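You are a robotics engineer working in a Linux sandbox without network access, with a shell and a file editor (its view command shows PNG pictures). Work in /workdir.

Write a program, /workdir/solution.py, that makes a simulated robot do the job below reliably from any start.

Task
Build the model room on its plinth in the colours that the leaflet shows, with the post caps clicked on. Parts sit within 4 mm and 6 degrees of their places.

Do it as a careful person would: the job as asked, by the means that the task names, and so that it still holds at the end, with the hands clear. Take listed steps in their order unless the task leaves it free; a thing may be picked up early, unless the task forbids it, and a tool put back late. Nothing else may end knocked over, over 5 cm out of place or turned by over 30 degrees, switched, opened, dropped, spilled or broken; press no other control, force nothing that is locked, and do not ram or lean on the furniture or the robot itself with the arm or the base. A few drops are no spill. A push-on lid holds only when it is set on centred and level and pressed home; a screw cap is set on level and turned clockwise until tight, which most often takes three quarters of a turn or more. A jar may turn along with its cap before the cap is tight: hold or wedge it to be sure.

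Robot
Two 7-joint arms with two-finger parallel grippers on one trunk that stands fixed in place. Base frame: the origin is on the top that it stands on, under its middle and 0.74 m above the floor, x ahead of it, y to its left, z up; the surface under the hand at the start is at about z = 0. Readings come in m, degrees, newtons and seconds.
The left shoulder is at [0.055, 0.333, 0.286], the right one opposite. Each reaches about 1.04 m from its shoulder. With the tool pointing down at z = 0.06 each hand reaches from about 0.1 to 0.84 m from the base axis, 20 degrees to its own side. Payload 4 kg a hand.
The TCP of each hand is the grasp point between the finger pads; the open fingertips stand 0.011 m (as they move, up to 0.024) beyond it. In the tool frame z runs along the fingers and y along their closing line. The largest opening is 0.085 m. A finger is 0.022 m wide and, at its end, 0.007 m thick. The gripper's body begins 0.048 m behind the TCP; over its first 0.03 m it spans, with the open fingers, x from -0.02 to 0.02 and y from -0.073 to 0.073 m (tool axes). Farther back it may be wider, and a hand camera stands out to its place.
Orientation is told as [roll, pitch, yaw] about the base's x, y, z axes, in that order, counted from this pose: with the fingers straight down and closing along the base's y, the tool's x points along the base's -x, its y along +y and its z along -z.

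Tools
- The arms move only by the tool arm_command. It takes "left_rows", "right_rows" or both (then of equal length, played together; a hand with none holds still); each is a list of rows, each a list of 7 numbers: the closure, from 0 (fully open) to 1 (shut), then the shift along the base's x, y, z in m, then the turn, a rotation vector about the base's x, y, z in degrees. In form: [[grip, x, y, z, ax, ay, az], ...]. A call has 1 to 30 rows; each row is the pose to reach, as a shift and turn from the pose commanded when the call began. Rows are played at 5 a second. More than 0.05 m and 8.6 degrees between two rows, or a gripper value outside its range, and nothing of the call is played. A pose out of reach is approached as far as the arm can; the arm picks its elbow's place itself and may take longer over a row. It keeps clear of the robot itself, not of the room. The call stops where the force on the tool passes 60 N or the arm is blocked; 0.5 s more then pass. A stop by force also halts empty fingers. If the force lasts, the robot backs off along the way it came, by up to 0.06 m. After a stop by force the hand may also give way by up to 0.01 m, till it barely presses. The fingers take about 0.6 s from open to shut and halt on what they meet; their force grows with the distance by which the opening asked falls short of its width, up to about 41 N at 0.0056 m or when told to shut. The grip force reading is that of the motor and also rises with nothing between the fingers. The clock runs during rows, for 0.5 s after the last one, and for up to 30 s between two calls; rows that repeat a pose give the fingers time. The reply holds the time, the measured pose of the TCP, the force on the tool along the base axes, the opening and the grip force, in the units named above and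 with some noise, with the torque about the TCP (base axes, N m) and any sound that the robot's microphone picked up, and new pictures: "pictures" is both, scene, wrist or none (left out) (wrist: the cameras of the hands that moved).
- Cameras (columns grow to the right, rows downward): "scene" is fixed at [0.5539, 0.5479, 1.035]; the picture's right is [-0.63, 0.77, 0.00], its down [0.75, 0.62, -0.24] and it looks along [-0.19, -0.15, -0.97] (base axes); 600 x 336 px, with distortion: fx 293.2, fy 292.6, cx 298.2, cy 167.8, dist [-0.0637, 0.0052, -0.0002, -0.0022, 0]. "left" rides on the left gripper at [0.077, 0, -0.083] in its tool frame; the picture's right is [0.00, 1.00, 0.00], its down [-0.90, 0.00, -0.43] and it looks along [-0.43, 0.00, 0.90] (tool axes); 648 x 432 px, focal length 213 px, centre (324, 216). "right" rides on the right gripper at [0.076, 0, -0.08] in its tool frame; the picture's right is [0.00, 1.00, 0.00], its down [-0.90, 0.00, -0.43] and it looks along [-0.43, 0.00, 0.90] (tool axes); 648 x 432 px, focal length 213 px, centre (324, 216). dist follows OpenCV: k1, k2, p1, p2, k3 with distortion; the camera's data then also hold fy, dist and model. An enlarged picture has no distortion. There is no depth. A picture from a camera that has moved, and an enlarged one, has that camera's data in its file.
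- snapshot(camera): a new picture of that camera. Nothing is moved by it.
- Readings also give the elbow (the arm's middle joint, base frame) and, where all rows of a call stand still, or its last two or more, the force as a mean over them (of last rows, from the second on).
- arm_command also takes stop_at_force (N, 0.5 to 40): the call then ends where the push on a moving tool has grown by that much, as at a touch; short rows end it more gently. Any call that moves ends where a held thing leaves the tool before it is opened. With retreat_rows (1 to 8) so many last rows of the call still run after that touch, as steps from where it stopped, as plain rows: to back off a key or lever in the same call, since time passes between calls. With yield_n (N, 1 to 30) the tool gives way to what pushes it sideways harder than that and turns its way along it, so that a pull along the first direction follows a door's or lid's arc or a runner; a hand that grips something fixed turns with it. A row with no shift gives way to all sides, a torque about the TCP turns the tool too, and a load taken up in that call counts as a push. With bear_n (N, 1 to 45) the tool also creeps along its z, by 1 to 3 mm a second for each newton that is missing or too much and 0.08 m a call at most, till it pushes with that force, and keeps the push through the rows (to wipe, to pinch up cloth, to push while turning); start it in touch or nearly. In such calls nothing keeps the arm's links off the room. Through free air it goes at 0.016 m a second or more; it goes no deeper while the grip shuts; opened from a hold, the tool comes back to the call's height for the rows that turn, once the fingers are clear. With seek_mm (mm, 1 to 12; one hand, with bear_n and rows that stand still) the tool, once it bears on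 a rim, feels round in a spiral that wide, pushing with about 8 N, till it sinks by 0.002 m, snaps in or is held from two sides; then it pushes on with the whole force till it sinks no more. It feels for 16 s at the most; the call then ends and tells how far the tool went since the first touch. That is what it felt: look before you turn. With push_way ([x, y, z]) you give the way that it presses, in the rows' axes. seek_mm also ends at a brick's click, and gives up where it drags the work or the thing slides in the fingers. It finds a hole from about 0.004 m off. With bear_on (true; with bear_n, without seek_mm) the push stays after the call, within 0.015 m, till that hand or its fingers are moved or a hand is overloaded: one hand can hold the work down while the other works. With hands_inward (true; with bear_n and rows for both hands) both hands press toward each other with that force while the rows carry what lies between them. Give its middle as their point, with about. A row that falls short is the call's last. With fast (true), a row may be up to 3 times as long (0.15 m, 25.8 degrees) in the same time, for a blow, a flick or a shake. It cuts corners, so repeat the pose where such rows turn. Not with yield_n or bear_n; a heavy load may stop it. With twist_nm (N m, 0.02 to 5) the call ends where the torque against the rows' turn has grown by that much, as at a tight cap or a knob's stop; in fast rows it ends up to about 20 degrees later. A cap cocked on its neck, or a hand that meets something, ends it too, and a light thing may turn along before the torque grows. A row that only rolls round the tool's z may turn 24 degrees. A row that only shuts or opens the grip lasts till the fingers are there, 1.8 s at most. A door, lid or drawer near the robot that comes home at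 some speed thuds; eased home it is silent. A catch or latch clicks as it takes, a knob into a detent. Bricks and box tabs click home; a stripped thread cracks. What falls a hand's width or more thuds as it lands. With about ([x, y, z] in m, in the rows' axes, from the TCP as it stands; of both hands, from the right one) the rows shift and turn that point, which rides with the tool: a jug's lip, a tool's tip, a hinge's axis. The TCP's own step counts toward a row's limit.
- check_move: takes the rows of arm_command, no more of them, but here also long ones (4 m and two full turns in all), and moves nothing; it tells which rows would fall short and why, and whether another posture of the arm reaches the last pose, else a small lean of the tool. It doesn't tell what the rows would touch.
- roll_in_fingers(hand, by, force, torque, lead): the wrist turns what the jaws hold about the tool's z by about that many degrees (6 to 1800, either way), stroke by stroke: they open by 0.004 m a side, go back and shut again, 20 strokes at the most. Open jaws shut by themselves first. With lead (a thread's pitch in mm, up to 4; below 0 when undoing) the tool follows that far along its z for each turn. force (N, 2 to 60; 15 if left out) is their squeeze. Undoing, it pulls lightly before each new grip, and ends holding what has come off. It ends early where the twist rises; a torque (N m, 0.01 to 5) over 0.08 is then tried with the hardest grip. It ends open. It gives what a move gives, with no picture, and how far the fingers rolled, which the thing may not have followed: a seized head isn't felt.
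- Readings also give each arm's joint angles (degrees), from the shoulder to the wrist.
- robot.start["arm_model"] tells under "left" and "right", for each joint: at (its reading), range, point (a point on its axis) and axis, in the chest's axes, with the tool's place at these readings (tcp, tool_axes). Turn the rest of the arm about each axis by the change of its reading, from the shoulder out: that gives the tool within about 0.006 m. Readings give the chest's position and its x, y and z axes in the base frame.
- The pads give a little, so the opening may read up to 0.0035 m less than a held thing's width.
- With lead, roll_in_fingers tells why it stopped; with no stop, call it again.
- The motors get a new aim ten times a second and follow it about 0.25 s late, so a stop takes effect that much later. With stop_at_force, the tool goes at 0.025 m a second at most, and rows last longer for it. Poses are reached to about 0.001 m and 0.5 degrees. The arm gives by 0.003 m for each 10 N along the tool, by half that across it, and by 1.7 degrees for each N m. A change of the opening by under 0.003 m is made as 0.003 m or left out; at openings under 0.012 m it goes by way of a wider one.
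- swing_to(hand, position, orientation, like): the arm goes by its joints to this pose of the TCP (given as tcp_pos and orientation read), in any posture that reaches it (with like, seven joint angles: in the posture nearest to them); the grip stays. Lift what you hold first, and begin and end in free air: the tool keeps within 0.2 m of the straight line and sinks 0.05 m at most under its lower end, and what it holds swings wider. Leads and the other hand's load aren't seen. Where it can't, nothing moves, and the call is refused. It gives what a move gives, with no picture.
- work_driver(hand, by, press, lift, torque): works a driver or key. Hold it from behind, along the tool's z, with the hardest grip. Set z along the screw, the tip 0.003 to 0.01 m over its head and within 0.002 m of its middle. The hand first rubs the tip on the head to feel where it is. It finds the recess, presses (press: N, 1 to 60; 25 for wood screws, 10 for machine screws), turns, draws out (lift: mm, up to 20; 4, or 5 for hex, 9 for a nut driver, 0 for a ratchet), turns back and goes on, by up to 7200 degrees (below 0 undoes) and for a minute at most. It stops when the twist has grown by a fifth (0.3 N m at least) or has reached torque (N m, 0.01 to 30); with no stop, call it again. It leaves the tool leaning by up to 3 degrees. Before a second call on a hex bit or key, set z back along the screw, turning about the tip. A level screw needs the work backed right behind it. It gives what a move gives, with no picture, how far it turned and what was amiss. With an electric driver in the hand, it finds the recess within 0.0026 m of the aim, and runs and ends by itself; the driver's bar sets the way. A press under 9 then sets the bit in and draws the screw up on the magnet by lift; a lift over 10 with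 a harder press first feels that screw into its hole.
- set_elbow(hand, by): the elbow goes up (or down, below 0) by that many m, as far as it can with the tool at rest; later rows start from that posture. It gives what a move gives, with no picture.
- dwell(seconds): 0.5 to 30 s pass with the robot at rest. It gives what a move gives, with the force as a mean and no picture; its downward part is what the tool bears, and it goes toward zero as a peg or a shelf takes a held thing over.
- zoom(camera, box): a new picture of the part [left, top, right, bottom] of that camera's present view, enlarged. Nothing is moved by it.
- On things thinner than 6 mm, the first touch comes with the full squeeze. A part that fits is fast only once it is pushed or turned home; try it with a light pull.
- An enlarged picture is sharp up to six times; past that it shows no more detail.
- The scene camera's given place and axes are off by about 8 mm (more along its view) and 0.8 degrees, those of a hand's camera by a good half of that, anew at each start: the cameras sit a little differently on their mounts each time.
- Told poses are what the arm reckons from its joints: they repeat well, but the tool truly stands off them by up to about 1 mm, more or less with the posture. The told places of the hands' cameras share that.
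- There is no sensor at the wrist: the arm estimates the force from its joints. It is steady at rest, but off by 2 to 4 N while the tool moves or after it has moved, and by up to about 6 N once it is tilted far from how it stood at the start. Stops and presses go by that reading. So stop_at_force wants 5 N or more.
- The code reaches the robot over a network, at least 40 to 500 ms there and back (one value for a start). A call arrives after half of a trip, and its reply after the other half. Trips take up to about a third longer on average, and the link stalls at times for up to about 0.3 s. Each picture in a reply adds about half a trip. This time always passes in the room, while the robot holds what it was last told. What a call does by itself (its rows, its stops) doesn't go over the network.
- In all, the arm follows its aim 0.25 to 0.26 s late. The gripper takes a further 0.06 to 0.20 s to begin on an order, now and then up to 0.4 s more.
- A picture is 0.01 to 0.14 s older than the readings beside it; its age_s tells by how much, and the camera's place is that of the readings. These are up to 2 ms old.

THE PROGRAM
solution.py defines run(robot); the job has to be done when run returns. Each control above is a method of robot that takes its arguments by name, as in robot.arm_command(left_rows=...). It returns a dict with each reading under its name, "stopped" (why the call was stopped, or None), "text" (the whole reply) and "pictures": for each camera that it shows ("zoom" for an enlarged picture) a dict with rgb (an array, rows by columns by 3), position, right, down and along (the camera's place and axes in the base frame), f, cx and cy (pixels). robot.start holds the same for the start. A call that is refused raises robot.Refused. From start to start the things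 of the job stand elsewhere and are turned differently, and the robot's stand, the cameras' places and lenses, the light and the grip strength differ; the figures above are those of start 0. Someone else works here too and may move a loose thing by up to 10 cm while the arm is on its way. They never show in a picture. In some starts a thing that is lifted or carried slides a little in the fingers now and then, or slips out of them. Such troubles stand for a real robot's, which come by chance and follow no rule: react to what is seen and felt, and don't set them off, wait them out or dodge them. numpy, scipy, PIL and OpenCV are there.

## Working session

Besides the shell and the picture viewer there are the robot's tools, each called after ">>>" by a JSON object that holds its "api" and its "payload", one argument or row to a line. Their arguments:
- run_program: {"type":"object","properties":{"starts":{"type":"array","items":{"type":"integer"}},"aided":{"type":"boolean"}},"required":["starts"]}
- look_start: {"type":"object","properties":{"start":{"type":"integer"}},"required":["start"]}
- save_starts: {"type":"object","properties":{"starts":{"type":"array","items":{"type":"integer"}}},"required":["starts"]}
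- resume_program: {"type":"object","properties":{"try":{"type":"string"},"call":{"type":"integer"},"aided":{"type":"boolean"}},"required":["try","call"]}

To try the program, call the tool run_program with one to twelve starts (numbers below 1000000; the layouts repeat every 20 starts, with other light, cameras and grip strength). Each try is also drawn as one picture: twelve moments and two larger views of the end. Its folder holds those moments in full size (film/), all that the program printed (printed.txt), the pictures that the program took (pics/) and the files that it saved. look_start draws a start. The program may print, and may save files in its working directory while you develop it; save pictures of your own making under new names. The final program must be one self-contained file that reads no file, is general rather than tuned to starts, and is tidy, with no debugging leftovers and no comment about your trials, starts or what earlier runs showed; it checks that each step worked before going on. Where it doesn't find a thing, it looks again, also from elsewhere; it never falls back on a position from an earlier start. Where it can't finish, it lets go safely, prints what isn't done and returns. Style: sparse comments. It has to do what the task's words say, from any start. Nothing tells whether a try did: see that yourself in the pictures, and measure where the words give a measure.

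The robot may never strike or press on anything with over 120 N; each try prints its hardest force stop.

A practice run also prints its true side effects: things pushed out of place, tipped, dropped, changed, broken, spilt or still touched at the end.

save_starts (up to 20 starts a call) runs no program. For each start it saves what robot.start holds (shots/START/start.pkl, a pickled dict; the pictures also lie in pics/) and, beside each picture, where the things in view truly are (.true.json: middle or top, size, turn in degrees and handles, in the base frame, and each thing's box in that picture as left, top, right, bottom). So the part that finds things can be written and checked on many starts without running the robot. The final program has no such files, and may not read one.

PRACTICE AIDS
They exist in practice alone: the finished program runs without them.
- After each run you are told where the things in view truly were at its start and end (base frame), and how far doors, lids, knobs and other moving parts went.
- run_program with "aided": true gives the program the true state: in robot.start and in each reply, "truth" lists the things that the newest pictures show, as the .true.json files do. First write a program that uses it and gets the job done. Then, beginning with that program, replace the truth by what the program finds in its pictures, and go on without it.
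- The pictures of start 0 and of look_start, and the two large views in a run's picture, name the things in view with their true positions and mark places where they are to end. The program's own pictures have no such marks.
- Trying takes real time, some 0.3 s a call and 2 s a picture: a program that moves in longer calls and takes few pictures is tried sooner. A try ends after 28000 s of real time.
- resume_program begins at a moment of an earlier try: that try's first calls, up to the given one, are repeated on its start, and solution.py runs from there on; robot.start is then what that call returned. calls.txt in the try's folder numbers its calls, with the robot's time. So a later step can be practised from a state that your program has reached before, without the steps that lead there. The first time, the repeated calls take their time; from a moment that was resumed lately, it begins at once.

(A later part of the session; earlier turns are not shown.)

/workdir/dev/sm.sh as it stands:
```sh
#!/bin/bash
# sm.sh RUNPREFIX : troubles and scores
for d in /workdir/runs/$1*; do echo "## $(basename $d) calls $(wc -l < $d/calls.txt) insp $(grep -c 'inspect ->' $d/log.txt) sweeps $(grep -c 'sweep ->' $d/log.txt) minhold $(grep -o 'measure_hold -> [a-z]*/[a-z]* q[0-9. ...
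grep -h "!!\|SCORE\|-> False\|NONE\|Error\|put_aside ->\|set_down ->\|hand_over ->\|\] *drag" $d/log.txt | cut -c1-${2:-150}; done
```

>>> {"api": "run_program", "payload": {
  "starts": [310,94,312,313,314,315,316,317,318,319,330,350],
  "aided": true
}}

```text
start 310: the program ran to its end; ended at 1057 s after 466 calls; force stops 0; side effects: none; picture: runs/041_start310/film.png
truly, at the start (base frame, m): model plinth middle [0.394, -0.337, 0.011], turned -18.0 degrees; grooved post middle [0.38, -0.164, 0.085], turned 90.0 degrees; grooved post middle [0.38, -0.11, 0.085], turned 90.0 degrees; grooved post middle [0.38, -0.056, 0.085], turned 90.0 degrees; green dado panel middle [0.514, -0.578, 0.029], turned 101.0 degrees; blue dado panel middle [0.557, -0.57, 0.029], turned 101.0 degrees; dado rail middle [0.495, -0.11, 0.015], turned 90.0 degrees; dado rail middle [0.54, -0.11, 0.015], turned 90.0 degrees; yellow window wall middle [0.385, -0.602, 0.042], turned 101.0 degrees; pink clock wall middle [0.471, -0.586, 0.042], turned 101.0 degrees; post cap middle [0.422, -0.169, 0.017], turned 162.0 degrees; post cap middle [0.455, -0.113, 0.017], turned -31.0 degrees; post cap middle [0.425, -0.054, 0.017], turned -50.0 degrees; grey window wall middle [0.428, -0.594, 0.042], turned 101.0 degrees; folded teal t-shirt middle [0.22, 0.025, 0.031], turned 91.0 degrees; post rack middle [0.455, -0.11, 0.014], turned 90.0 degrees
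truly, at the end (base frame, m): model plinth middle [0.394, -0.337, 0.011], turned -18.0 degrees; grooved post middle [0.303, -0.384, 0.08], turned -108.0 degrees; grooved post middle [0.484, -0.291, 0.08], turned -108.0 degrees; grooved post middle [0.347, -0.247, 0.08], turned 72.0 degrees; green dado panel middle [0.416, -0.269, 0.043], turned 162.0 degrees; blue dado panel middle [0.325, -0.314, 0.043], turned -108.0 degrees; dado rail middle [0.416, -0.269, 0.071], turned -18.0 degrees; dado rail middle [0.325, -0.315, 0.071], turned -108.0 degrees; yellow window wall middle [0.416, -0.268, 0.112], turned 162.0 degrees; pink clock wall middle [0.326, -0.315, 0.112], turned -108.0 degrees; post cap middle [0.347, -0.247, 0.157], turned 54.0 degrees; post cap middle [0.484, -0.291, 0.157], turned 161.0 degrees; post cap middle [0.303, -0.384, 0.157], turned -158.0 degrees; roller cage middle [0.315, 0.27, 0.024], turned 90.0 degrees; roller sleeve middle [0.225, 0.225, 0.051], turned 90.0 degrees; roller frame middle [0.188, 0.44, 0.093], turned 180.0 degrees
The model room is built.

start 94: the program ran to its end; ended at 872 s after 473 calls; force stops 0; side effects: none; picture: runs/041_start94/film.png
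truly, at the start (base frame, m): model plinth middle [0.397, 0.373, 0.011], turned 86.0 degrees; grooved post middle [0.28, 0.536, 0.085], turned 90.0 degrees; grooved post middle [0.28, 0.59, 0.085], turned 90.0 degrees; grooved post middle [0.28, 0.644, 0.085], turned 90.0 degrees; green dado panel middle [0.372, 0.101, 0.029], turned 82.0 degrees; blue dado panel middle [0.416, 0.095, 0.029], turned 82.0 degrees; dado rail middle [0.395, 0.59, 0.015], turned 90.0 degrees; dado rail middle [0.44, 0.59, 0.015], turned 90.0 degrees; yellow window wall middle [0.241, 0.119, 0.042], turned 82.0 degrees; pink clock wall middle [0.328, 0.107, 0.042], turned 82.0 degrees; post cap middle [0.353, 0.656, 0.017], turned -64.0 degrees; post cap middle [0.24, 0.526, 0.013], turned -97.0 degrees; post cap middle [0.359, 0.587, 0.017], turned 161.0 degrees; grey window wall middle [0.285, 0.113, 0.042], turned 82.0 degrees; wall panel rack middle [0.328, 0.107, 0.01], turned 82.0 degrees; post rack middle [0.355, 0.59, 0.014], turned 90.0 degrees
truly, at the end (base frame, m): model plinth middle [0.397, 0.374, 0.011], turned 86.0 degrees; grooved post middle [0.464, 0.297, 0.08], turned 176.0 degrees; grooved post middle [0.321, 0.307, 0.08], turned 86.0 degrees; grooved post middle [0.331, 0.451, 0.08], turned 176.0 degrees; green dado panel middle [0.326, 0.379, 0.043], turned -94.0 degrees; blue dado panel middle [0.392, 0.302, 0.043], turned 176.0 degrees; dado rail middle [0.392, 0.302, 0.071], turned -4.0 degrees; dado rail middle [0.326, 0.378, 0.071], turned 86.0 degrees; yellow window wall middle [0.326, 0.379, 0.112], turned -94.0 degrees; pink clock wall middle [0.392, 0.302, 0.112], turned 176.0 degrees; post cap middle [0.331, 0.451, 0.157], turned 7.0 degrees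; post cap middle [0.464, 0.297, 0.157], turned 77.0 degrees; post cap middle [0.321, 0.307, 0.157], turned -173.0 degrees; dose collar middle [0.23, -0.255, 0.007], turned 90.0 degrees; grey window wall middle [0.285, 0.113, 0.042], turned 82.0 degrees; plunger knob middle [0.227, -0.18, 0.013], turned 90.0 degrees
The model room is built.

start 312: the program ran to its end; ended at 969 s after 467 calls; force stops 0; side effects: none; picture: runs/041_start312/film.png
truly, at the start (base frame, m): model plinth middle [0.33, 0.376, 0.011], turned 90.0 degrees; grooved post middle [0.28, 0.536, 0.085], turned 90.0 degrees; grooved post middle [0.28, 0.59, 0.085], turned 90.0 degrees; grooved post middle [0.28, 0.644, 0.085], turned 90.0 degrees; green dado panel middle [0.362, 0.08, 0.029], turned 58.0 degrees; blue dado panel middle [0.399, 0.056, 0.029], turned 58.0 degrees; dado rail middle [0.395, 0.59, 0.015], turned 90.0 degrees; dado rail middle [0.458, 0.514, 0.015], turned 83.0 degrees; yellow window wall middle [0.249, 0.149, 0.042], turned 58.0 degrees; pink clock wall middle [0.324, 0.103, 0.042], turned 58.0 degrees; post cap middle [0.34, 0.534, 0.017], turned 90.0 degrees; post cap middle [0.34, 0.59, 0.017], turned 90.0 degrees; post cap middle [0.237, 0.57, 0.009], turned 110.0 degrees; grey window wall middle [0.287, 0.126, 0.042], turned 58.0 degrees; wall panel rack middle [0.324, 0.103, 0.01], turned 58.0 degrees; post rack middle [0.355, 0.59, 0.014], turned 90.0 degrees
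truly, at the end (base frame, m): model plinth middle [0.381, 0.314, 0.011], turned 87.0 degrees; grooved post middle [0.305, 0.246, 0.08], turned 87.0 degrees; grooved post middle [0.449, 0.239, 0.08], turned 178.0 degrees; grooved post middle [0.312, 0.389, 0.08], turned -3.0 degrees; green dado panel middle [0.309, 0.317, 0.043], turned -93.0 degrees; blue dado panel middle [0.378, 0.242, 0.043], turned 177.0 degrees; dado rail middle [0.377, 0.242, 0.071], turned -3.0 degrees; dado rail middle [0.309, 0.317, 0.071], turned -93.0 degrees; yellow window wall middle [0.309, 0.318, 0.112], turned 87.0 degrees; pink clock wall middle [0.377, 0.242, 0.112], turned 177.0 degrees; post cap middle [0.312, 0.389, 0.157], turned -168.0 degrees; post cap middle [0.305, 0.246, 0.157], turned -150.0 degrees; post cap middle [0.449, 0.239, 0.157], turned 107.0 degrees; dose collar middle [0.23, -0.255, 0.007], turned 90.0 degrees; grey window wall middle [0.287, 0.126, 0.042], turned 58.0 degrees; plunger knob middle [0.227, -0.18, 0.013], turned 90.0 degrees
The model room is built.

start 313: the program ran to its end; ended at 939 s after 478 calls; force stops 0; side effects: none; picture: runs/041_start313/film.png
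truly, at the start (base frame, m): model plinth middle [0.342, 0.341, 0.011], turned 88.0 degrees; grooved post middle [0.28, 0.536, 0.085], turned 90.0 degrees; grooved post middle [0.28, 0.59, 0.085], turned 90.0 degrees; grooved post middle [0.28, 0.644, 0.085], turned 90.0 degrees; green dado panel middle [0.39, 0.107, 0.029], turned 90.0 degrees; blue dado panel middle [0.434, 0.107, 0.029], turned 90.0 degrees; dado rail middle [0.395, 0.497, 0.007], turned 180.0 degrees; dado rail middle [0.479, 0.673, 0.006], turned 85.0 degrees; yellow window wall middle [0.258, 0.106, 0.042], turned 90.0 degrees; pink clock wall middle [0.346, 0.107, 0.042], turned 90.0 degrees; post cap middle [0.34, 0.534, 0.017], turned 90.0 degrees; post cap middle [0.473, 0.567, 0.009], turned 137.0 degrees; post cap middle [0.34, 0.646, 0.017], turned 90.0 degrees; grey window wall middle [0.302, 0.107, 0.042], turned 90.0 degrees; wall panel rack middle [0.346, 0.107, 0.01], turned 90.0 degrees; pump barrel middle [0.19, -0.1, 0.048], turned 90.0 degrees
truly, at the end (base frame, m): model plinth middle [0.378, 0.338, 0.011], turned 88.0 degrees; grooved post middle [0.448, 0.264, 0.08], turned -91.0 degrees; grooved post middle [0.304, 0.268, 0.08], turned 88.0 degrees; grooved post middle [0.308, 0.412, 0.08], turned 178.0 degrees; green dado panel middle [0.306, 0.34, 0.043], turned 88.0 degrees; blue dado panel middle [0.375, 0.266, 0.043], turned 178.0 degrees; dado rail middle [0.306, 0.34, 0.071], turned -92.0 degrees; dado rail middle [0.376, 0.266, 0.071], turned 178.0 degrees; yellow window wall middle [0.306, 0.34, 0.112], turned -92.0 degrees; pink clock wall middle [0.376, 0.267, 0.112], turned 178.0 degrees; post cap middle [0.308, 0.412, 0.157], turned 13.0 degrees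; post cap middle [0.448, 0.264, 0.157], turned 135.0 degrees; post cap middle [0.304, 0.268, 0.157], turned 164.0 degrees; dose collar middle [0.23, -0.255, 0.007], turned 90.0 degrees; grey window wall middle [0.301, 0.107, 0.042], turned 90.0 degrees; plunger knob middle [0.227, -0.18, 0.013], turned 90.0 degrees
The model room is built.

start 314: the program ran to its end; ended at 1077 s after 518 calls; force stops 0; side effects: none; picture: runs/041_start314/film.png
truly, at the start (base frame, m): model plinth middle [0.397, 0.373, 0.011], turned 86.0 degrees; grooved post middle [0.28, 0.536, 0.085], turned 90.0 degrees; grooved post middle [0.28, 0.59, 0.085], turned 90.0 degrees; grooved post middle [0.28, 0.644, 0.085], turned 90.0 degrees; green dado panel middle [0.372, 0.101, 0.029], turned 82.0 degrees; blue dado panel middle [0.416, 0.095, 0.029], turned 82.0 degrees; dado rail middle [0.395, 0.59, 0.015], turned 90.0 degrees; dado rail middle [0.44, 0.59, 0.015], turned 90.0 degrees; yellow window wall middle [0.241, 0.119, 0.042], turned 82.0 degrees; pink clock wall middle [0.328, 0.107, 0.042], turned 82.0 degrees; post cap middle [0.353, 0.655, 0.017], turned -64.0 degrees; post cap middle [0.24, 0.526, 0.013], turned -97.0 degrees; post cap middle [0.359, 0.587, 0.017], turned 161.0 degrees; folded teal t-shirt middle [0.12, 0.725, 0.031], turned 91.0 degrees; folded teal t-shirt middle [0.11, 0.721, 0.01], turned 89.0 degrees; grey window wall middle [0.285, 0.113, 0.042], turned 82.0 degrees
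truly, at the end (base frame, m): model plinth middle [0.398, 0.373, 0.011], turned 86.0 degrees; grooved post middle [0.464, 0.295, 0.08], turned -94.0 degrees; grooved post middle [0.321, 0.306, 0.08], turned -94.0 degrees; grooved post middle [0.331, 0.45, 0.08], turned 86.0 degrees; green dado panel middle [0.326, 0.379, 0.043], turned 86.0 degrees; blue dado panel middle [0.393, 0.301, 0.043], turned 176.0 degrees; dado rail middle [0.326, 0.378, 0.071], turned 86.0 degrees; dado rail middle [0.392, 0.301, 0.071], turned -4.0 degrees; yellow window wall middle [0.326, 0.378, 0.112], turned -94.0 degrees; pink clock wall middle [0.392, 0.301, 0.112], turned 176.0 degrees; post cap middle [0.331, 0.45, 0.157], turned -166.0 degrees; post cap middle [0.464, 0.295, 0.157], turned 49.0 degrees; post cap middle [0.32, 0.306, 0.157], turned -171.0 degrees; dose collar middle [0.23, -0.255, 0.007], turned 90.0 degrees; grey window wall middle [0.284, 0.113, 0.042], turned 82.0 degrees; plunger knob middle [0.227, -0.18, 0.013], turned 90.0 degrees
post cap 2: the part slipped out of the fingers
The model room is built.

start 315: the program ran to its end; ended at 975 s after 463 calls; force stops 0; side effects: none; picture: runs/041_start315/film.png
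truly, at the start (base frame, m): model plinth middle [0.263, 0.347, 0.011], turned 11.0 degrees; grooved post middle [0.28, 0.536, 0.085], turned 90.0 degrees; grooved post middle [0.28, 0.59, 0.085], turned 90.0 degrees; grooved post middle [0.28, 0.644, 0.085], turned 90.0 degrees; green dado panel middle [0.367, 0.103, 0.029], turned 72.0 degrees; blue dado panel middle [0.409, 0.089, 0.029], turned 72.0 degrees; dado rail middle [0.395, 0.59, 0.015], turned 90.0 degrees; dado rail middle [0.44, 0.59, 0.015], turned 90.0 degrees; yellow window wall middle [0.242, 0.144, 0.042], turned 72.0 degrees; pink clock wall middle [0.325, 0.116, 0.042], turned 72.0 degrees; post cap middle [0.34, 0.534, 0.017], turned 90.0 degrees; post cap middle [0.34, 0.59, 0.017], turned 90.0 degrees; post cap middle [0.271, 0.497, 0.009], turned 93.0 degrees; folded teal t-shirt middle [0.12, 0.725, 0.031], turned 91.0 degrees; roller sleeve middle [0.125, 0.925, 0.051], turned 90.0 degrees; grey window wall middle [0.284, 0.13, 0.042], turned 72.0 degrees
truly, at the end (base frame, m): model plinth middle [0.377, 0.34, 0.011], turned 11.0 degrees; grooved post middle [0.292, 0.396, 0.08], turned 101.0 degrees; grooved post middle [0.433, 0.425, 0.08], turned -78.0 degrees; grooved post middle [0.321, 0.255, 0.08], turned 101.0 degrees; green dado panel middle [0.363, 0.411, 0.043], turned -169.0 degrees; blue dado panel middle [0.307, 0.326, 0.043], turned 102.0 degrees; dado rail middle [0.307, 0.325, 0.071], turned -78.0 degrees; dado rail middle [0.363, 0.411, 0.071], turned 11.0 degrees; yellow window wall middle [0.363, 0.41, 0.112], turned -169.0 degrees; pink clock wall middle [0.307, 0.325, 0.112], turned 101.0 degrees; post cap middle [0.292, 0.396, 0.157], turned 132.0 degrees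; post cap middle [0.433, 0.425, 0.157], turned -64.0 degrees; post cap middle [0.321, 0.255, 0.157], turned -61.0 degrees; dose collar middle [0.23, -0.255, 0.007], turned 90.0 degrees; grey window wall middle [0.284, 0.13, 0.042], turned 72.0 degrees; plunger knob middle [0.227, -0.18, 0.013], turned 90.0 degrees
The model room is built.

start 316: the program ran to its end; ended at 992 s after 509 calls; force stops 0; side effects: none; picture: runs/041_start316/film.png
truly, at the start (base frame, m): model plinth middle [0.29, 0.358, 0.011], turned -177.0 degrees; grooved post middle [0.28, 0.536, 0.085], turned 90.0 degrees; grooved post middle [0.28, 0.59, 0.085], turned 90.0 degrees; grooved post middle [0.28, 0.644, 0.085], turned 90.0 degrees; green dado panel middle [0.396, 0.062, 0.029], turned 86.0 degrees; blue dado panel middle [0.44, 0.059, 0.029], turned 86.0 degrees; dado rail middle [0.395, 0.59, 0.015], turned 90.0 degrees; dado rail middle [0.48, 0.616, 0.006], turned 97.0 degrees; yellow window wall middle [0.265, 0.07, 0.042], turned 86.0 degrees; pink clock wall middle [0.353, 0.065, 0.042], turned 86.0 degrees; post cap middle [0.366, 0.479, 0.01], turned 9.0 degrees; post cap middle [0.338, 0.556, 0.017], turned 94.0 degrees; post cap middle [0.47, 0.506, 0.013], turned 4.0 degrees; grey window wall middle [0.309, 0.068, 0.042], turned 86.0 degrees; post rack middle [0.355, 0.59, 0.014], turned 90.0 degrees; wall panel rack middle [0.353, 0.065, 0.01], turned 86.0 degrees
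truly, at the end (base frame, m): model plinth middle [0.342, 0.33, 0.011], turned -178.0 degrees; grooved post middle [0.417, 0.261, 0.08], turned 2.0 degrees; grooved post middle [0.272, 0.255, 0.08], turned 2.0 degrees; grooved post middle [0.411, 0.405, 0.08], turned -178.0 degrees; green dado panel middle [0.344, 0.258, 0.043], turned -178.0 degrees; blue dado panel middle [0.413, 0.333, 0.043], turned 92.0 degrees; dado rail middle [0.414, 0.333, 0.071], turned -88.0 degrees; dado rail middle [0.345, 0.258, 0.071], turned 3.0 degrees; yellow window wall middle [0.344, 0.258, 0.112], turned -178.0 degrees; pink clock wall middle [0.414, 0.333, 0.112], turned -88.0 degrees; post cap middle [0.417, 0.261, 0.157], turned -62.0 degrees; post cap middle [0.411, 0.405, 0.157], turned -172.0 degrees; post cap middle [0.273, 0.255, 0.157], turned -144.0 degrees; dose collar middle [0.23, -0.255, 0.007], turned 90.0 degrees; plunger knob middle [0.227, -0.18, 0.013], turned 90.0 degrees; grey window wall middle [0.309, 0.068, 0.042], turned 86.0 degrees
The model room is built.

start 317: the program ran to its end; ended at 1027 s after 346 calls; force stops 0; side effects: none; picture: runs/041_start317/film.png
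truly, at the start (base frame, m): model plinth middle [0.341, 0.36, 0.011], turned -155.0 degrees; grooved post middle [0.28, 0.536, 0.085], turned 90.0 degrees; grooved post middle [0.28, 0.59, 0.085], turned 90.0 degrees; grooved post middle [0.28, 0.644, 0.085], turned 90.0 degrees; green dado panel middle [0.406, 0.075, 0.029], turned 93.0 degrees; blue dado panel middle [0.45, 0.077, 0.029], turned 93.0 degrees; dado rail middle [0.395, 0.59, 0.015], turned 90.0 degrees; dado rail middle [0.44, 0.59, 0.015], turned 90.0 degrees; yellow window wall middle [0.274, 0.068, 0.042], turned 93.0 degrees; pink clock wall middle [0.362, 0.072, 0.042], turned 93.0 degrees; post cap middle [0.324, 0.546, 0.017], turned 32.0 degrees; post cap middle [0.358, 0.601, 0.017], turned -135.0 degrees; post cap middle [0.34, 0.646, 0.017], turned 90.0 degrees; grey window wall middle [0.318, 0.07, 0.042], turned 93.0 degrees; wall panel rack middle [0.362, 0.072, 0.01], turned 93.0 degrees; post rack middle [0.355, 0.59, 0.014], turned 90.0 degrees
truly, at the end (base frame, m): model plinth middle [0.341, 0.36, 0.011], turned -155.0 degrees; grooved post middle [0.437, 0.325, 0.08], turned -155.0 degrees; grooved post middle [0.306, 0.264, 0.08], turned 25.0 degrees; grooved post middle [0.376, 0.456, 0.08], turned -155.0 degrees; green dado panel middle [0.371, 0.294, 0.043], turned -155.0 degrees; blue dado panel middle [0.407, 0.39, 0.043], turned 115.0 degrees; dado rail middle [0.423, 0.59, 0.015], turned 93.0 degrees; dado rail middle [0.441, 0.59, 0.015], turned 90.0 degrees; yellow window wall middle [0.274, 0.068, 0.042], turned 93.0 degrees; pink clock wall middle [0.362, 0.072, 0.042], turned 93.0 degrees; post cap middle [0.324, 0.546, 0.017], turned 32.0 degrees; post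 cap middle [0.358, 0.601, 0.017], turned -135.0 degrees; post cap middle [0.34, 0.646, 0.017], turned 90.0 degrees; dose collar middle [0.23, -0.255, 0.007], turned 90.0 degrees; plunger knob middle [0.227, -0.18, 0.013], turned 90.0 degrees; grey window wall middle [0.318, 0.07, 0.042], turned 93.0 degrees
green dado panel: the part slipped out of the fingers
left dado rail: the part slipped out of the fingers
left dado rail: the hand has no room to take the rail
left dado rail: the hand has no room to take the rail
left dado rail: the hand has no room to take the rail
left dado rail: the hand has no room to take the rail
left dado rail: the hand has no room to take the rail
left dado rail: the hand has no room to take the rail
left dado rail: the hand has no room to take the rail
left dado rail: the hand has no room to take the rail
left dado rail: the hand has no room to take the rail
left dado rail: the hand has no room to take the rail
left dado rail: the hand has no room to take the rail
Not done: left dado rail, right dado rail, pink clock wall, yellow window wall, post cap 1, post cap 2, post cap 3

start 318: the program ran to its end; ended at 1026 s after 475 calls; force stops 0; side effects: none; picture: runs/041_start318/film.png
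truly, at the start (base frame, m): model plinth middle [0.231, 0.378, 0.011], turned 96.0 degrees; grooved post middle [0.28, 0.536, 0.085], turned 90.0 degrees; grooved post middle [0.28, 0.59, 0.085], turned 90.0 degrees; grooved post middle [0.28, 0.644, 0.085], turned 90.0 degrees; green dado panel middle [0.38, 0.076, 0.029], turned 64.0 degrees; blue dado panel middle [0.419, 0.057, 0.029], turned 64.0 degrees; dado rail middle [0.439, 0.496, 0.007], turned 3.0 degrees; dado rail middle [0.426, 0.675, 0.014], turned -148.0 degrees; yellow window wall middle [0.261, 0.134, 0.042], turned 64.0 degrees; pink clock wall middle [0.34, 0.095, 0.042], turned 64.0 degrees; post cap middle [0.236, 0.517, 0.009], turned -178.0 degrees; post cap middle [0.473, 0.536, 0.012], turned -2.0 degrees; post cap middle [0.34, 0.515, 0.017], turned -138.0 degrees; folded teal t-shirt middle [0.12, 0.725, 0.031], turned 91.0 degrees; roller sleeve middle [0.125, 0.925, 0.051], turned 90.0 degrees; folded teal t-shirt middle [0.11, 0.721, 0.01], turned 89.0 degrees
truly, at the end (base frame, m): model plinth middle [0.387, 0.355, 0.011], turned 94.0 degrees; grooved post middle [0.321, 0.278, 0.08], turned -86.0 degrees; grooved post middle [0.31, 0.422, 0.08], turned 4.0 degrees; grooved post middle [0.465, 0.289, 0.08], turned -175.0 degrees; green dado panel middle [0.316, 0.35, 0.043], turned 94.0 degrees; blue dado panel middle [0.393, 0.283, 0.043], turned -176.0 degrees; dado rail middle [0.316, 0.349, 0.071], turned -86.0 degrees; dado rail middle [0.393, 0.283, 0.071], turned -176.0 degrees; yellow window wall middle [0.316, 0.35, 0.112], turned -86.0 degrees; pink clock wall middle [0.393, 0.283, 0.112], turned -176.0 degrees; post cap middle [0.465, 0.289, 0.157], turned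 171.0 degrees; post cap middle [0.31, 0.422, 0.157], turned -86.0 degrees; post cap middle [0.321, 0.278, 0.158], turned -150.0 degrees; dose collar middle [0.23, -0.255, 0.007], turned 90.0 degrees; grey window wall middle [0.3, 0.115, 0.042], turned 64.0 degrees; plunger knob middle [0.227, -0.18, 0.013], turned 90.0 degrees
green dado panel: the part slipped out of the fingers
The model room is built.

start 319: the program ran to its end; ended at 1009 s after 460 calls; force stops 0; side effects: none; picture: runs/041_start319/film.png
truly, at the start (base frame, m): model plinth middle [0.317, 0.354, 0.011], turned -83.0 degrees; grooved post middle [0.287, 0.544, 0.085], turned 85.0 degrees; grooved post middle [0.292, 0.598, 0.085], turned 85.0 degrees; grooved post middle [0.297, 0.651, 0.085], turned 85.0 degrees; green dado panel middle [0.382, 0.115, 0.029], turned 93.0 degrees; blue dado panel middle [0.426, 0.117, 0.029], turned 93.0 degrees; dado rail middle [0.407, 0.587, 0.015], turned 85.0 degrees; dado rail middle [0.467, 0.673, 0.014], turned 77.0 degrees; yellow window wall middle [0.25, 0.108, 0.042], turned 93.0 degrees; pink clock wall middle [0.338, 0.113, 0.042], turned 93.0 degrees; post cap middle [0.371, 0.582, 0.017], turned 98.0 degrees; post cap middle [0.24, 0.546, 0.009], turned 117.0 degrees; post cap middle [0.362, 0.52, 0.017], turned 54.0 degrees; grey window wall middle [0.294, 0.11, 0.042], turned 93.0 degrees; wall panel rack middle [0.338, 0.113, 0.01], turned 93.0 degrees; post rack middle [0.367, 0.591, 0.014], turned 85.0 degrees
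truly, at the end (base frame, m): model plinth middle [0.341, 0.361, 0.011], turned -82.0 degrees; grooved post middle [0.403, 0.442, 0.08], turned 98.0 degrees; grooved post middle [0.261, 0.423, 0.08], turned 98.0 degrees; grooved post middle [0.422, 0.299, 0.08], turned 97.0 degrees; green dado panel middle [0.413, 0.37, 0.043], turned 97.0 degrees; blue dado panel middle [0.332, 0.432, 0.043], turned 8.0 degrees; dado rail middle [0.332, 0.432, 0.071], turned 7.0 degrees; dado rail middle [0.413, 0.37, 0.071], turned 98.0 degrees; yellow window wall middle [0.413, 0.37, 0.112], turned -83.0 degrees; pink clock wall middle [0.332, 0.432, 0.112], turned -173.0 degrees; post cap middle [0.403, 0.442, 0.157], turned 59.0 degrees; post cap middle [0.261, 0.423, 0.157], turned 124.0 degrees; post cap middle [0.422, 0.299, 0.157], turned 90.0 degrees; dose collar middle [0.23, -0.255, 0.007], turned 90.0 degrees; grey window wall middle [0.294, 0.11, 0.042], turned 93.0 degrees; plunger knob middle [0.227, -0.18, 0.013], turned 90.0 degrees
The model room is built.

start 330: the program ran to its end; ended at 863 s after 455 calls; force stops 0; side effects: none; picture: runs/041_start330/film.png
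truly, at the start (base frame, m): model plinth middle [0.394, -0.337, 0.011], turned -18.0 degrees; grooved post middle [0.38, -0.164, 0.085], turned 90.0 degrees; grooved post middle [0.38, -0.11, 0.085], turned 90.0 degrees; grooved post middle [0.38, -0.056, 0.085], turned 90.0 degrees; green dado panel middle [0.514, -0.578, 0.029], turned 101.0 degrees; blue dado panel middle [0.557, -0.57, 0.029], turned 101.0 degrees; dado rail middle [0.495, -0.11, 0.015], turned 90.0 degrees; dado rail middle [0.54, -0.11, 0.015], turned 90.0 degrees; yellow window wall middle [0.385, -0.602, 0.042], turned 101.0 degrees; pink clock wall middle [0.471, -0.586, 0.042], turned 101.0 degrees; post cap middle [0.422, -0.169, 0.017], turned 162.0 degrees; post cap middle [0.455, -0.113, 0.017], turned -31.0 degrees; post cap middle [0.425, -0.054, 0.017], turned -50.0 degrees; grey window wall middle [0.428, -0.594, 0.042], turned 101.0 degrees; wall panel rack middle [0.471, -0.586, 0.01], turned 101.0 degrees; post rack middle [0.455, -0.11, 0.014], turned 90.0 degrees
truly, at the end (base frame, m): model plinth middle [0.394, -0.338, 0.011], turned -18.0 degrees; grooved post middle [0.303, -0.384, 0.08], turned -108.0 degrees; grooved post middle [0.484, -0.291, 0.08], turned -108.0 degrees; grooved post middle [0.347, -0.247, 0.08], turned 72.0 degrees; green dado panel middle [0.415, -0.268, 0.043], turned 162.0 degrees; blue dado panel middle [0.326, -0.315, 0.043], turned 72.0 degrees; dado rail middle [0.416, -0.269, 0.071], turned -18.0 degrees; dado rail middle [0.325, -0.316, 0.071], turned 72.0 degrees; yellow window wall middle [0.415, -0.269, 0.112], turned 162.0 degrees; pink clock wall middle [0.325, -0.316, 0.112], turned -108.0 degrees; post cap middle [0.347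, -0.247, 0.157], turned 39.0 degrees; post cap middle [0.484, -0.291, 0.157], turned 161.0 degrees; post cap middle [0.303, -0.384, 0.157], turned 21.0 degrees; roller cage middle [0.315, 0.27, 0.024], turned 90.0 degrees; roller sleeve middle [0.225, 0.225, 0.051], turned 90.0 degrees; flanged roller hub middle [0.245, 0.34, 0.009], turned 90.0 degrees
The model room is built.

start 350: the program ran to its end; ended at 833 s after 458 calls; force stops 0; side effects: none; picture: runs/041_start350/film.png
truly, at the start (base frame, m): model plinth middle [0.394, -0.337, 0.011], turned -18.0 degrees; grooved post middle [0.38, -0.164, 0.085], turned 90.0 degrees; grooved post middle [0.38, -0.11, 0.085], turned 90.0 degrees; grooved post middle [0.38, -0.056, 0.085], turned 90.0 degrees; green dado panel middle [0.514, -0.578, 0.029], turned 101.0 degrees; blue dado panel middle [0.557, -0.57, 0.029], turned 101.0 degrees; dado rail middle [0.495, -0.11, 0.015], turned 90.0 degrees; dado rail middle [0.54, -0.11, 0.015], turned 90.0 degrees; yellow window wall middle [0.385, -0.602, 0.042], turned 101.0 degrees; pink clock wall middle [0.471, -0.586, 0.042], turned 101.0 degrees; post cap middle [0.422, -0.169, 0.017], turned 162.0 degrees; post cap middle [0.455, -0.113, 0.017], turned -31.0 degrees; post cap middle [0.425, -0.054, 0.017], turned -50.0 degrees; grey window wall middle [0.428, -0.594, 0.042], turned 101.0 degrees; wall panel rack middle [0.471, -0.586, 0.01], turned 101.0 degrees; pump barrel middle [0.29, -0.8, 0.048], turned 90.0 degrees
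truly, at the end (base frame, m): model plinth middle [0.394, -0.337, 0.011], turned -18.0 degrees; grooved post middle [0.303, -0.384, 0.08], turned -108.0 degrees; grooved post middle [0.347, -0.247, 0.08], turned 72.0 degrees; grooved post middle [0.484, -0.291, 0.08], turned -18.0 degrees; green dado panel middle [0.416, -0.268, 0.043], turned 162.0 degrees; blue dado panel middle [0.325, -0.316, 0.043], turned -108.0 degrees; dado rail middle [0.416, -0.269, 0.071], turned -18.0 degrees; dado rail middle [0.325, -0.315, 0.071], turned -108.0 degrees; yellow window wall middle [0.416, -0.269, 0.112], turned 162.0 degrees; pink clock wall middle [0.326, -0.315, 0.112], turned -108.0 degrees; post cap middle [0.347, -0.247, 0.157], turned 144.0 degrees; post cap middle [0.303, -0.384, 0.157], turned -154.0 degrees; post cap middle [0.484, -0.291, 0.157], turned -68.0 degrees; roller cage middle [0.315, 0.27, 0.024], turned 90.0 degrees; roller sleeve middle [0.225, 0.225, 0.051], turned 90.0 degrees; roller frame middle [0.188, 0.44, 0.093], turned 180.0 degrees
The model room is built.
```

```bash
cd /workdir && cp solution.py dev/sol_041.py && dev/sm.sh 041 150 | grep -v "no room" | cut -c1-170; grep -n "" runs/041_start317/log.txt | sed -n '/left dado rail/,$p' | head -30 | cut -c1-190; ls runs/041_start317 | grep -c plan; ls runs/041_start317/o*insp* | tail -12
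```

```text
## 041_start310 calls 466 insp 12 sweeps 1 minhold cap/1.08 rail1.05 dado1.14 wall1.14 post0.76 
[222]  slide_in -> False tcp(324.9,-315.1,172.6) seat(325.3,-314.8,92.0) (0,) true(325,-316,152)y-108t3
[464] check -> SCORE t=1052 1.1/0 0.8/0 0.8/0 0.9/0 0.5/0 0.6/0 0.5/0 0.5/0 0.6/0 1.2/0 0.9/0 1.0/0
## 041_start312 calls 467 insp 12 sweeps 1 minhold cap/1.06 rail0.98 dado1.04 wall1.14 post0.67 
[25] drag (373.7,314.2,46.1) pitch0 by(47.6,-66.7,0.0)
[465] check -> SCORE t=965 0.4/0 1.1/0 0.7/0 0.8/0 0.8/0 0.3/0 0.8/0 0.3/0 0.3/0 0.6/0 1.2/0 0.8/0
## 041_start313 calls 478 insp 12 sweeps 1 minhold cap/1.02 rail0.87 dado1.10 wall1.05 post0.75 
[26] drag (416.9,332.0,46.0) pitch0 by(41.8,-4.4,0.0)
[225]  hand_over -> w0.0281 0.0119
[476] check -> SCORE t=935 0.7/0 0.7/0 0.7/0 0.5/0 0.5/0 0.5/0 0.5/0 1.1/0 0.5/0 0.9/0 0.9/0 0.9/0
## 041_start314 calls 518 insp 15 sweeps 1 minhold cap/0.99 rail0.92 dado0.86 wall1.13 post0.66 
[249]  slide_in -> False tcp(328.6,407.0,171.0) seat(328.6,407.6,90.8) (0,) true(326,376,152)y86t3
[392]  !! do Dropped('the part slipped out of the fingers')
[411]  set_down -> w0.0332 0.0853
[427]  set_down -> w0.0329 0.0853
[516] check -> SCORE t=1073 0.3/0 0.3/0 1.4/0 0.2/0 1.0/0 1.0/0 0.2/0 1.0/0 0.2/0 1.3/0 0.6/0 1.5/0
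## 041_start315 calls 463 insp 12 sweeps 1 minhold cap/1.04 rail0.96 dado1.14 wall1.14 post0.71 
[25] drag (337.9,342.1,46.0) pitch0 by(121.8,-7.1,0.0)
[461] check -> SCORE t=971 1.1/0 1.1/0 1.1/0 0.7/0 0.4/0 1.4/0 0.4/0 1.4/0 0.7/0 1.2/0 1.2/0 1.2/0
## 041_start316 calls 509 insp 14 sweeps 1 minhold cap/1.03 rail0.91 dado1.03 wall1.15 post0.82 
[25] drag (357.0,321.7,45.9) pitch0 by(50.7,-28.2,0.0)
[258]  hand_over -> w0.028 0.012
[375]  set_down -> w0.0328 0.0516
[392]  set_down -> w0.0328 0.0516
[507] check -> SCORE t=989 0.7/0 0.8/0 0.7/0 1.1/0 0.5/0 0.5/0 0.5/0 0.5/0 0.5/0 0.9/0 0.9/0 0.9/0
## 041_start317 calls 346 insp 18 sweeps 1 minhold dado0.98 post0.00 
[79]  plant -> False tcp(305.3,264.6,146.1) seat(305.9,264.6,128.7) () true(309,260,103)y114t6
[183]  !! do Dropped('the part slipped out of the fingers')
[239]  !! do Dropped('the part slipped out of the fingers')
[344] check -> SCORE t=1024 0.4/0 0.4/0 0.4/0 0.9/0 0.9/0 208.0/180 304.9/180 329.0/0 256.5/0 284.5/0 314.8/0 174.1/0
## 041_start318 calls 475 insp 13 sweeps 1 minhold cap/1.03 rail0.75 dado1.11 wall1.14 post0.67 
[25] drag (309.9,367.1,45.5) pitch12 by(152.3,-22.9,0.0)
[177]  !! do Dropped('the part slipped out of the fingers')
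[473] check -> SCORE t=1021 0.8/0 0.3/0 1.4/0 1.0/0 0.8/0 1.0/0 1.3/0 1.0/0 0.8/0 1.7/0 0.6/0 1.5/0
## 041_start319 calls 460 insp 12 sweeps 1 minhold cap/1.07 rail0.92 dado1.09 wall1.16 post0.82 
[25] drag (388.9,375.1,46.0) pitch0 by(28.7,8.8,0.0)
[458] check -> SCORE t=1004 0.8/0 0.8/0 1.5/0 1.1/0 1.2/0 1.1/0 1.2/0 1.1/0 1.2/0 0.9/0 0.9/0 1.6/0
## 041_start330 calls 455 insp 12 sweeps 1 minhold cap/1.04 rail1.05 dado1.12 wall1.12 post0.71 
[453] check -> SCORE t=859 0.8/0 1.1/0 0.4/0 0.9/0 2.0/0 0.6/0 0.6/0 0.6/0 1.4/0 1.0/0 1.2/0 0.6/0
## 041_start350 calls 458 insp 12 sweeps 1 minhold cap/1.05 rail1.07 dado1.04 wall1.12 post0.76 
[456] check -> SCORE t=830 1.1/0 0.8/0 0.8/0 1.4/0 0.6/0 0.6/0 0.5/0 0.5/0 0.5/0 1.2/0 0.9/0 1.0/0
## 041_start94 calls 473 insp 12 sweeps 1 minhold cap/0.97 rail1.06 dado0.91 wall1.08 post0.63 
[471] check -> SCORE t=868 0.9/0 0.8/0 0.3/0 0.2/0 0.8/0 0.2/0 1.3/0 0.2/0 0.8/0 1.0/0 1.0/0 0.6/0
78:[226] do =========== left dado rail t=506 cpu=72
79:[233]  inspect -> 
80:       cap/gol q1.12 s0.88 n152 (324.5,545.1,16.1)y0.1t0.0 true(324,546,17)y32t0
81:       cap/gol q1.11 s0.86 n168 (340.5,645.2,15.9)y-0.0t0.0 true(340,646,17)y90t0
82:       rail/whi q1.10 s0.91 n383 (440.5,589.3,15.5)y-90.0t0.0 true(440,590,15)y90t0
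83:       rail/whi q1.09 s0.90 n376 (395.4,589.4,15.6)y-90.0t0.0 true(395,590,15)y90t0
84:       cap/gol q1.06 s0.82 n168 (358.5,600.0,16.1)y0.1t0.0 true(358,601,17)y-135t0
85:[233]  pick rail/whi q1.09 s0.90 n376 (395.4,589.4,15.6)y-90.0t0.0 true(395,590,15)y90t0 grip(17,0,21) pitch5 cost1.3 open28
86:[238]  pick -> w0.012
87:[239]   > arm l  (394.9,572.5,64.1) F (-0.2,1.7,-1.7) w 0.0 the held thing left the tool; the commanded pose is now the measured o 
88:[239]  !! do Dropped('the part slipped out of the fingers')
89:[242] do =========== left dado rail t=538 cpu=77
90:[248]  inspect -> 
91:       cap/gol q1.12 s0.88 n168 (324.7,545.0,16.2)y-0.0t0.0 true(324,546,17)y32t0
92:       rail/whi q1.07 s0.89 n292 (440.9,589.1,15.7)y90.2t0.0 true(441,590,15)y90t0
93:       cap/gol q1.07 s0.82 n168 (358.7,599.9,16.2)y0.0t0.0 true(358,601,17)y-135t0
94:       rail/whi q1.03 s0.84 n292 (423.0,588.8,16.2)y-87.5t0.0 true(423,590,15)y93t180
95:       rail/whi q0.57 s0.47 n341 (432.6,587.0,36.5)y99.4t24.8 true(441,590,15)y90t0
96:[248]  !! do Trouble('the hand has no room to take the rail')
97:[251] do =========== left dado rail t=583 cpu=116
98:[257]  inspect -> 
99:       cap/gol q1.12 s0.88 n168 (358.5,600.0,15.7)y0.0t0.0 true(358,601,17)y-135t0
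100:       rail/whi q1.06 s0.90 n281 (440.9,589.3,15.4)y-89.9t0.0 true(441,590,15)y90t0
101:       rail/whi q1.00 s0.84 n271 (423.2,589.1,16.1)y-87.4t0.0 true(423,590,15)y93t180
102:       rail/whi q0.56 s0.46 n345 (436.7,588.9,33.5)y96.5t32.0 true(441,590,15)y90t0
103:[257]  !! do Trouble('the hand has no room to take the rail')
104:[260] do =========== left dado rail t=627 cpu=154
105:[266]  inspect -> 
106:       cap/gol q1.11 s0.87 n168 (358.6,599.9,16.1)y-0.1t0.0 true(358,601,17)y-135t0
107:       rail/whi q1.08 s0.94 n250 (440.8,589.2,15.2)y-89.9t0.0 true(441,590,15)y90t0
11
runs/041_start317/o0307_insp.jpg
runs/041_start317/o0309_insp.jpg
runs/041_start317/o0311_insp.jpg
runs/041_start317/o0316_insp.jpg
runs/041_start317/o0318_insp.jpg
runs/041_start317/o0320_insp.jpg
runs/041_start317/o0325_insp.jpg
runs/041_start317/o0327_insp.jpg
runs/041_start317/o0329_insp.jpg
runs/041_start317/o0334_insp.jpg
runs/041_start317/o0336_insp.jpg
runs/041_start317/o0338_insp.jpg
```

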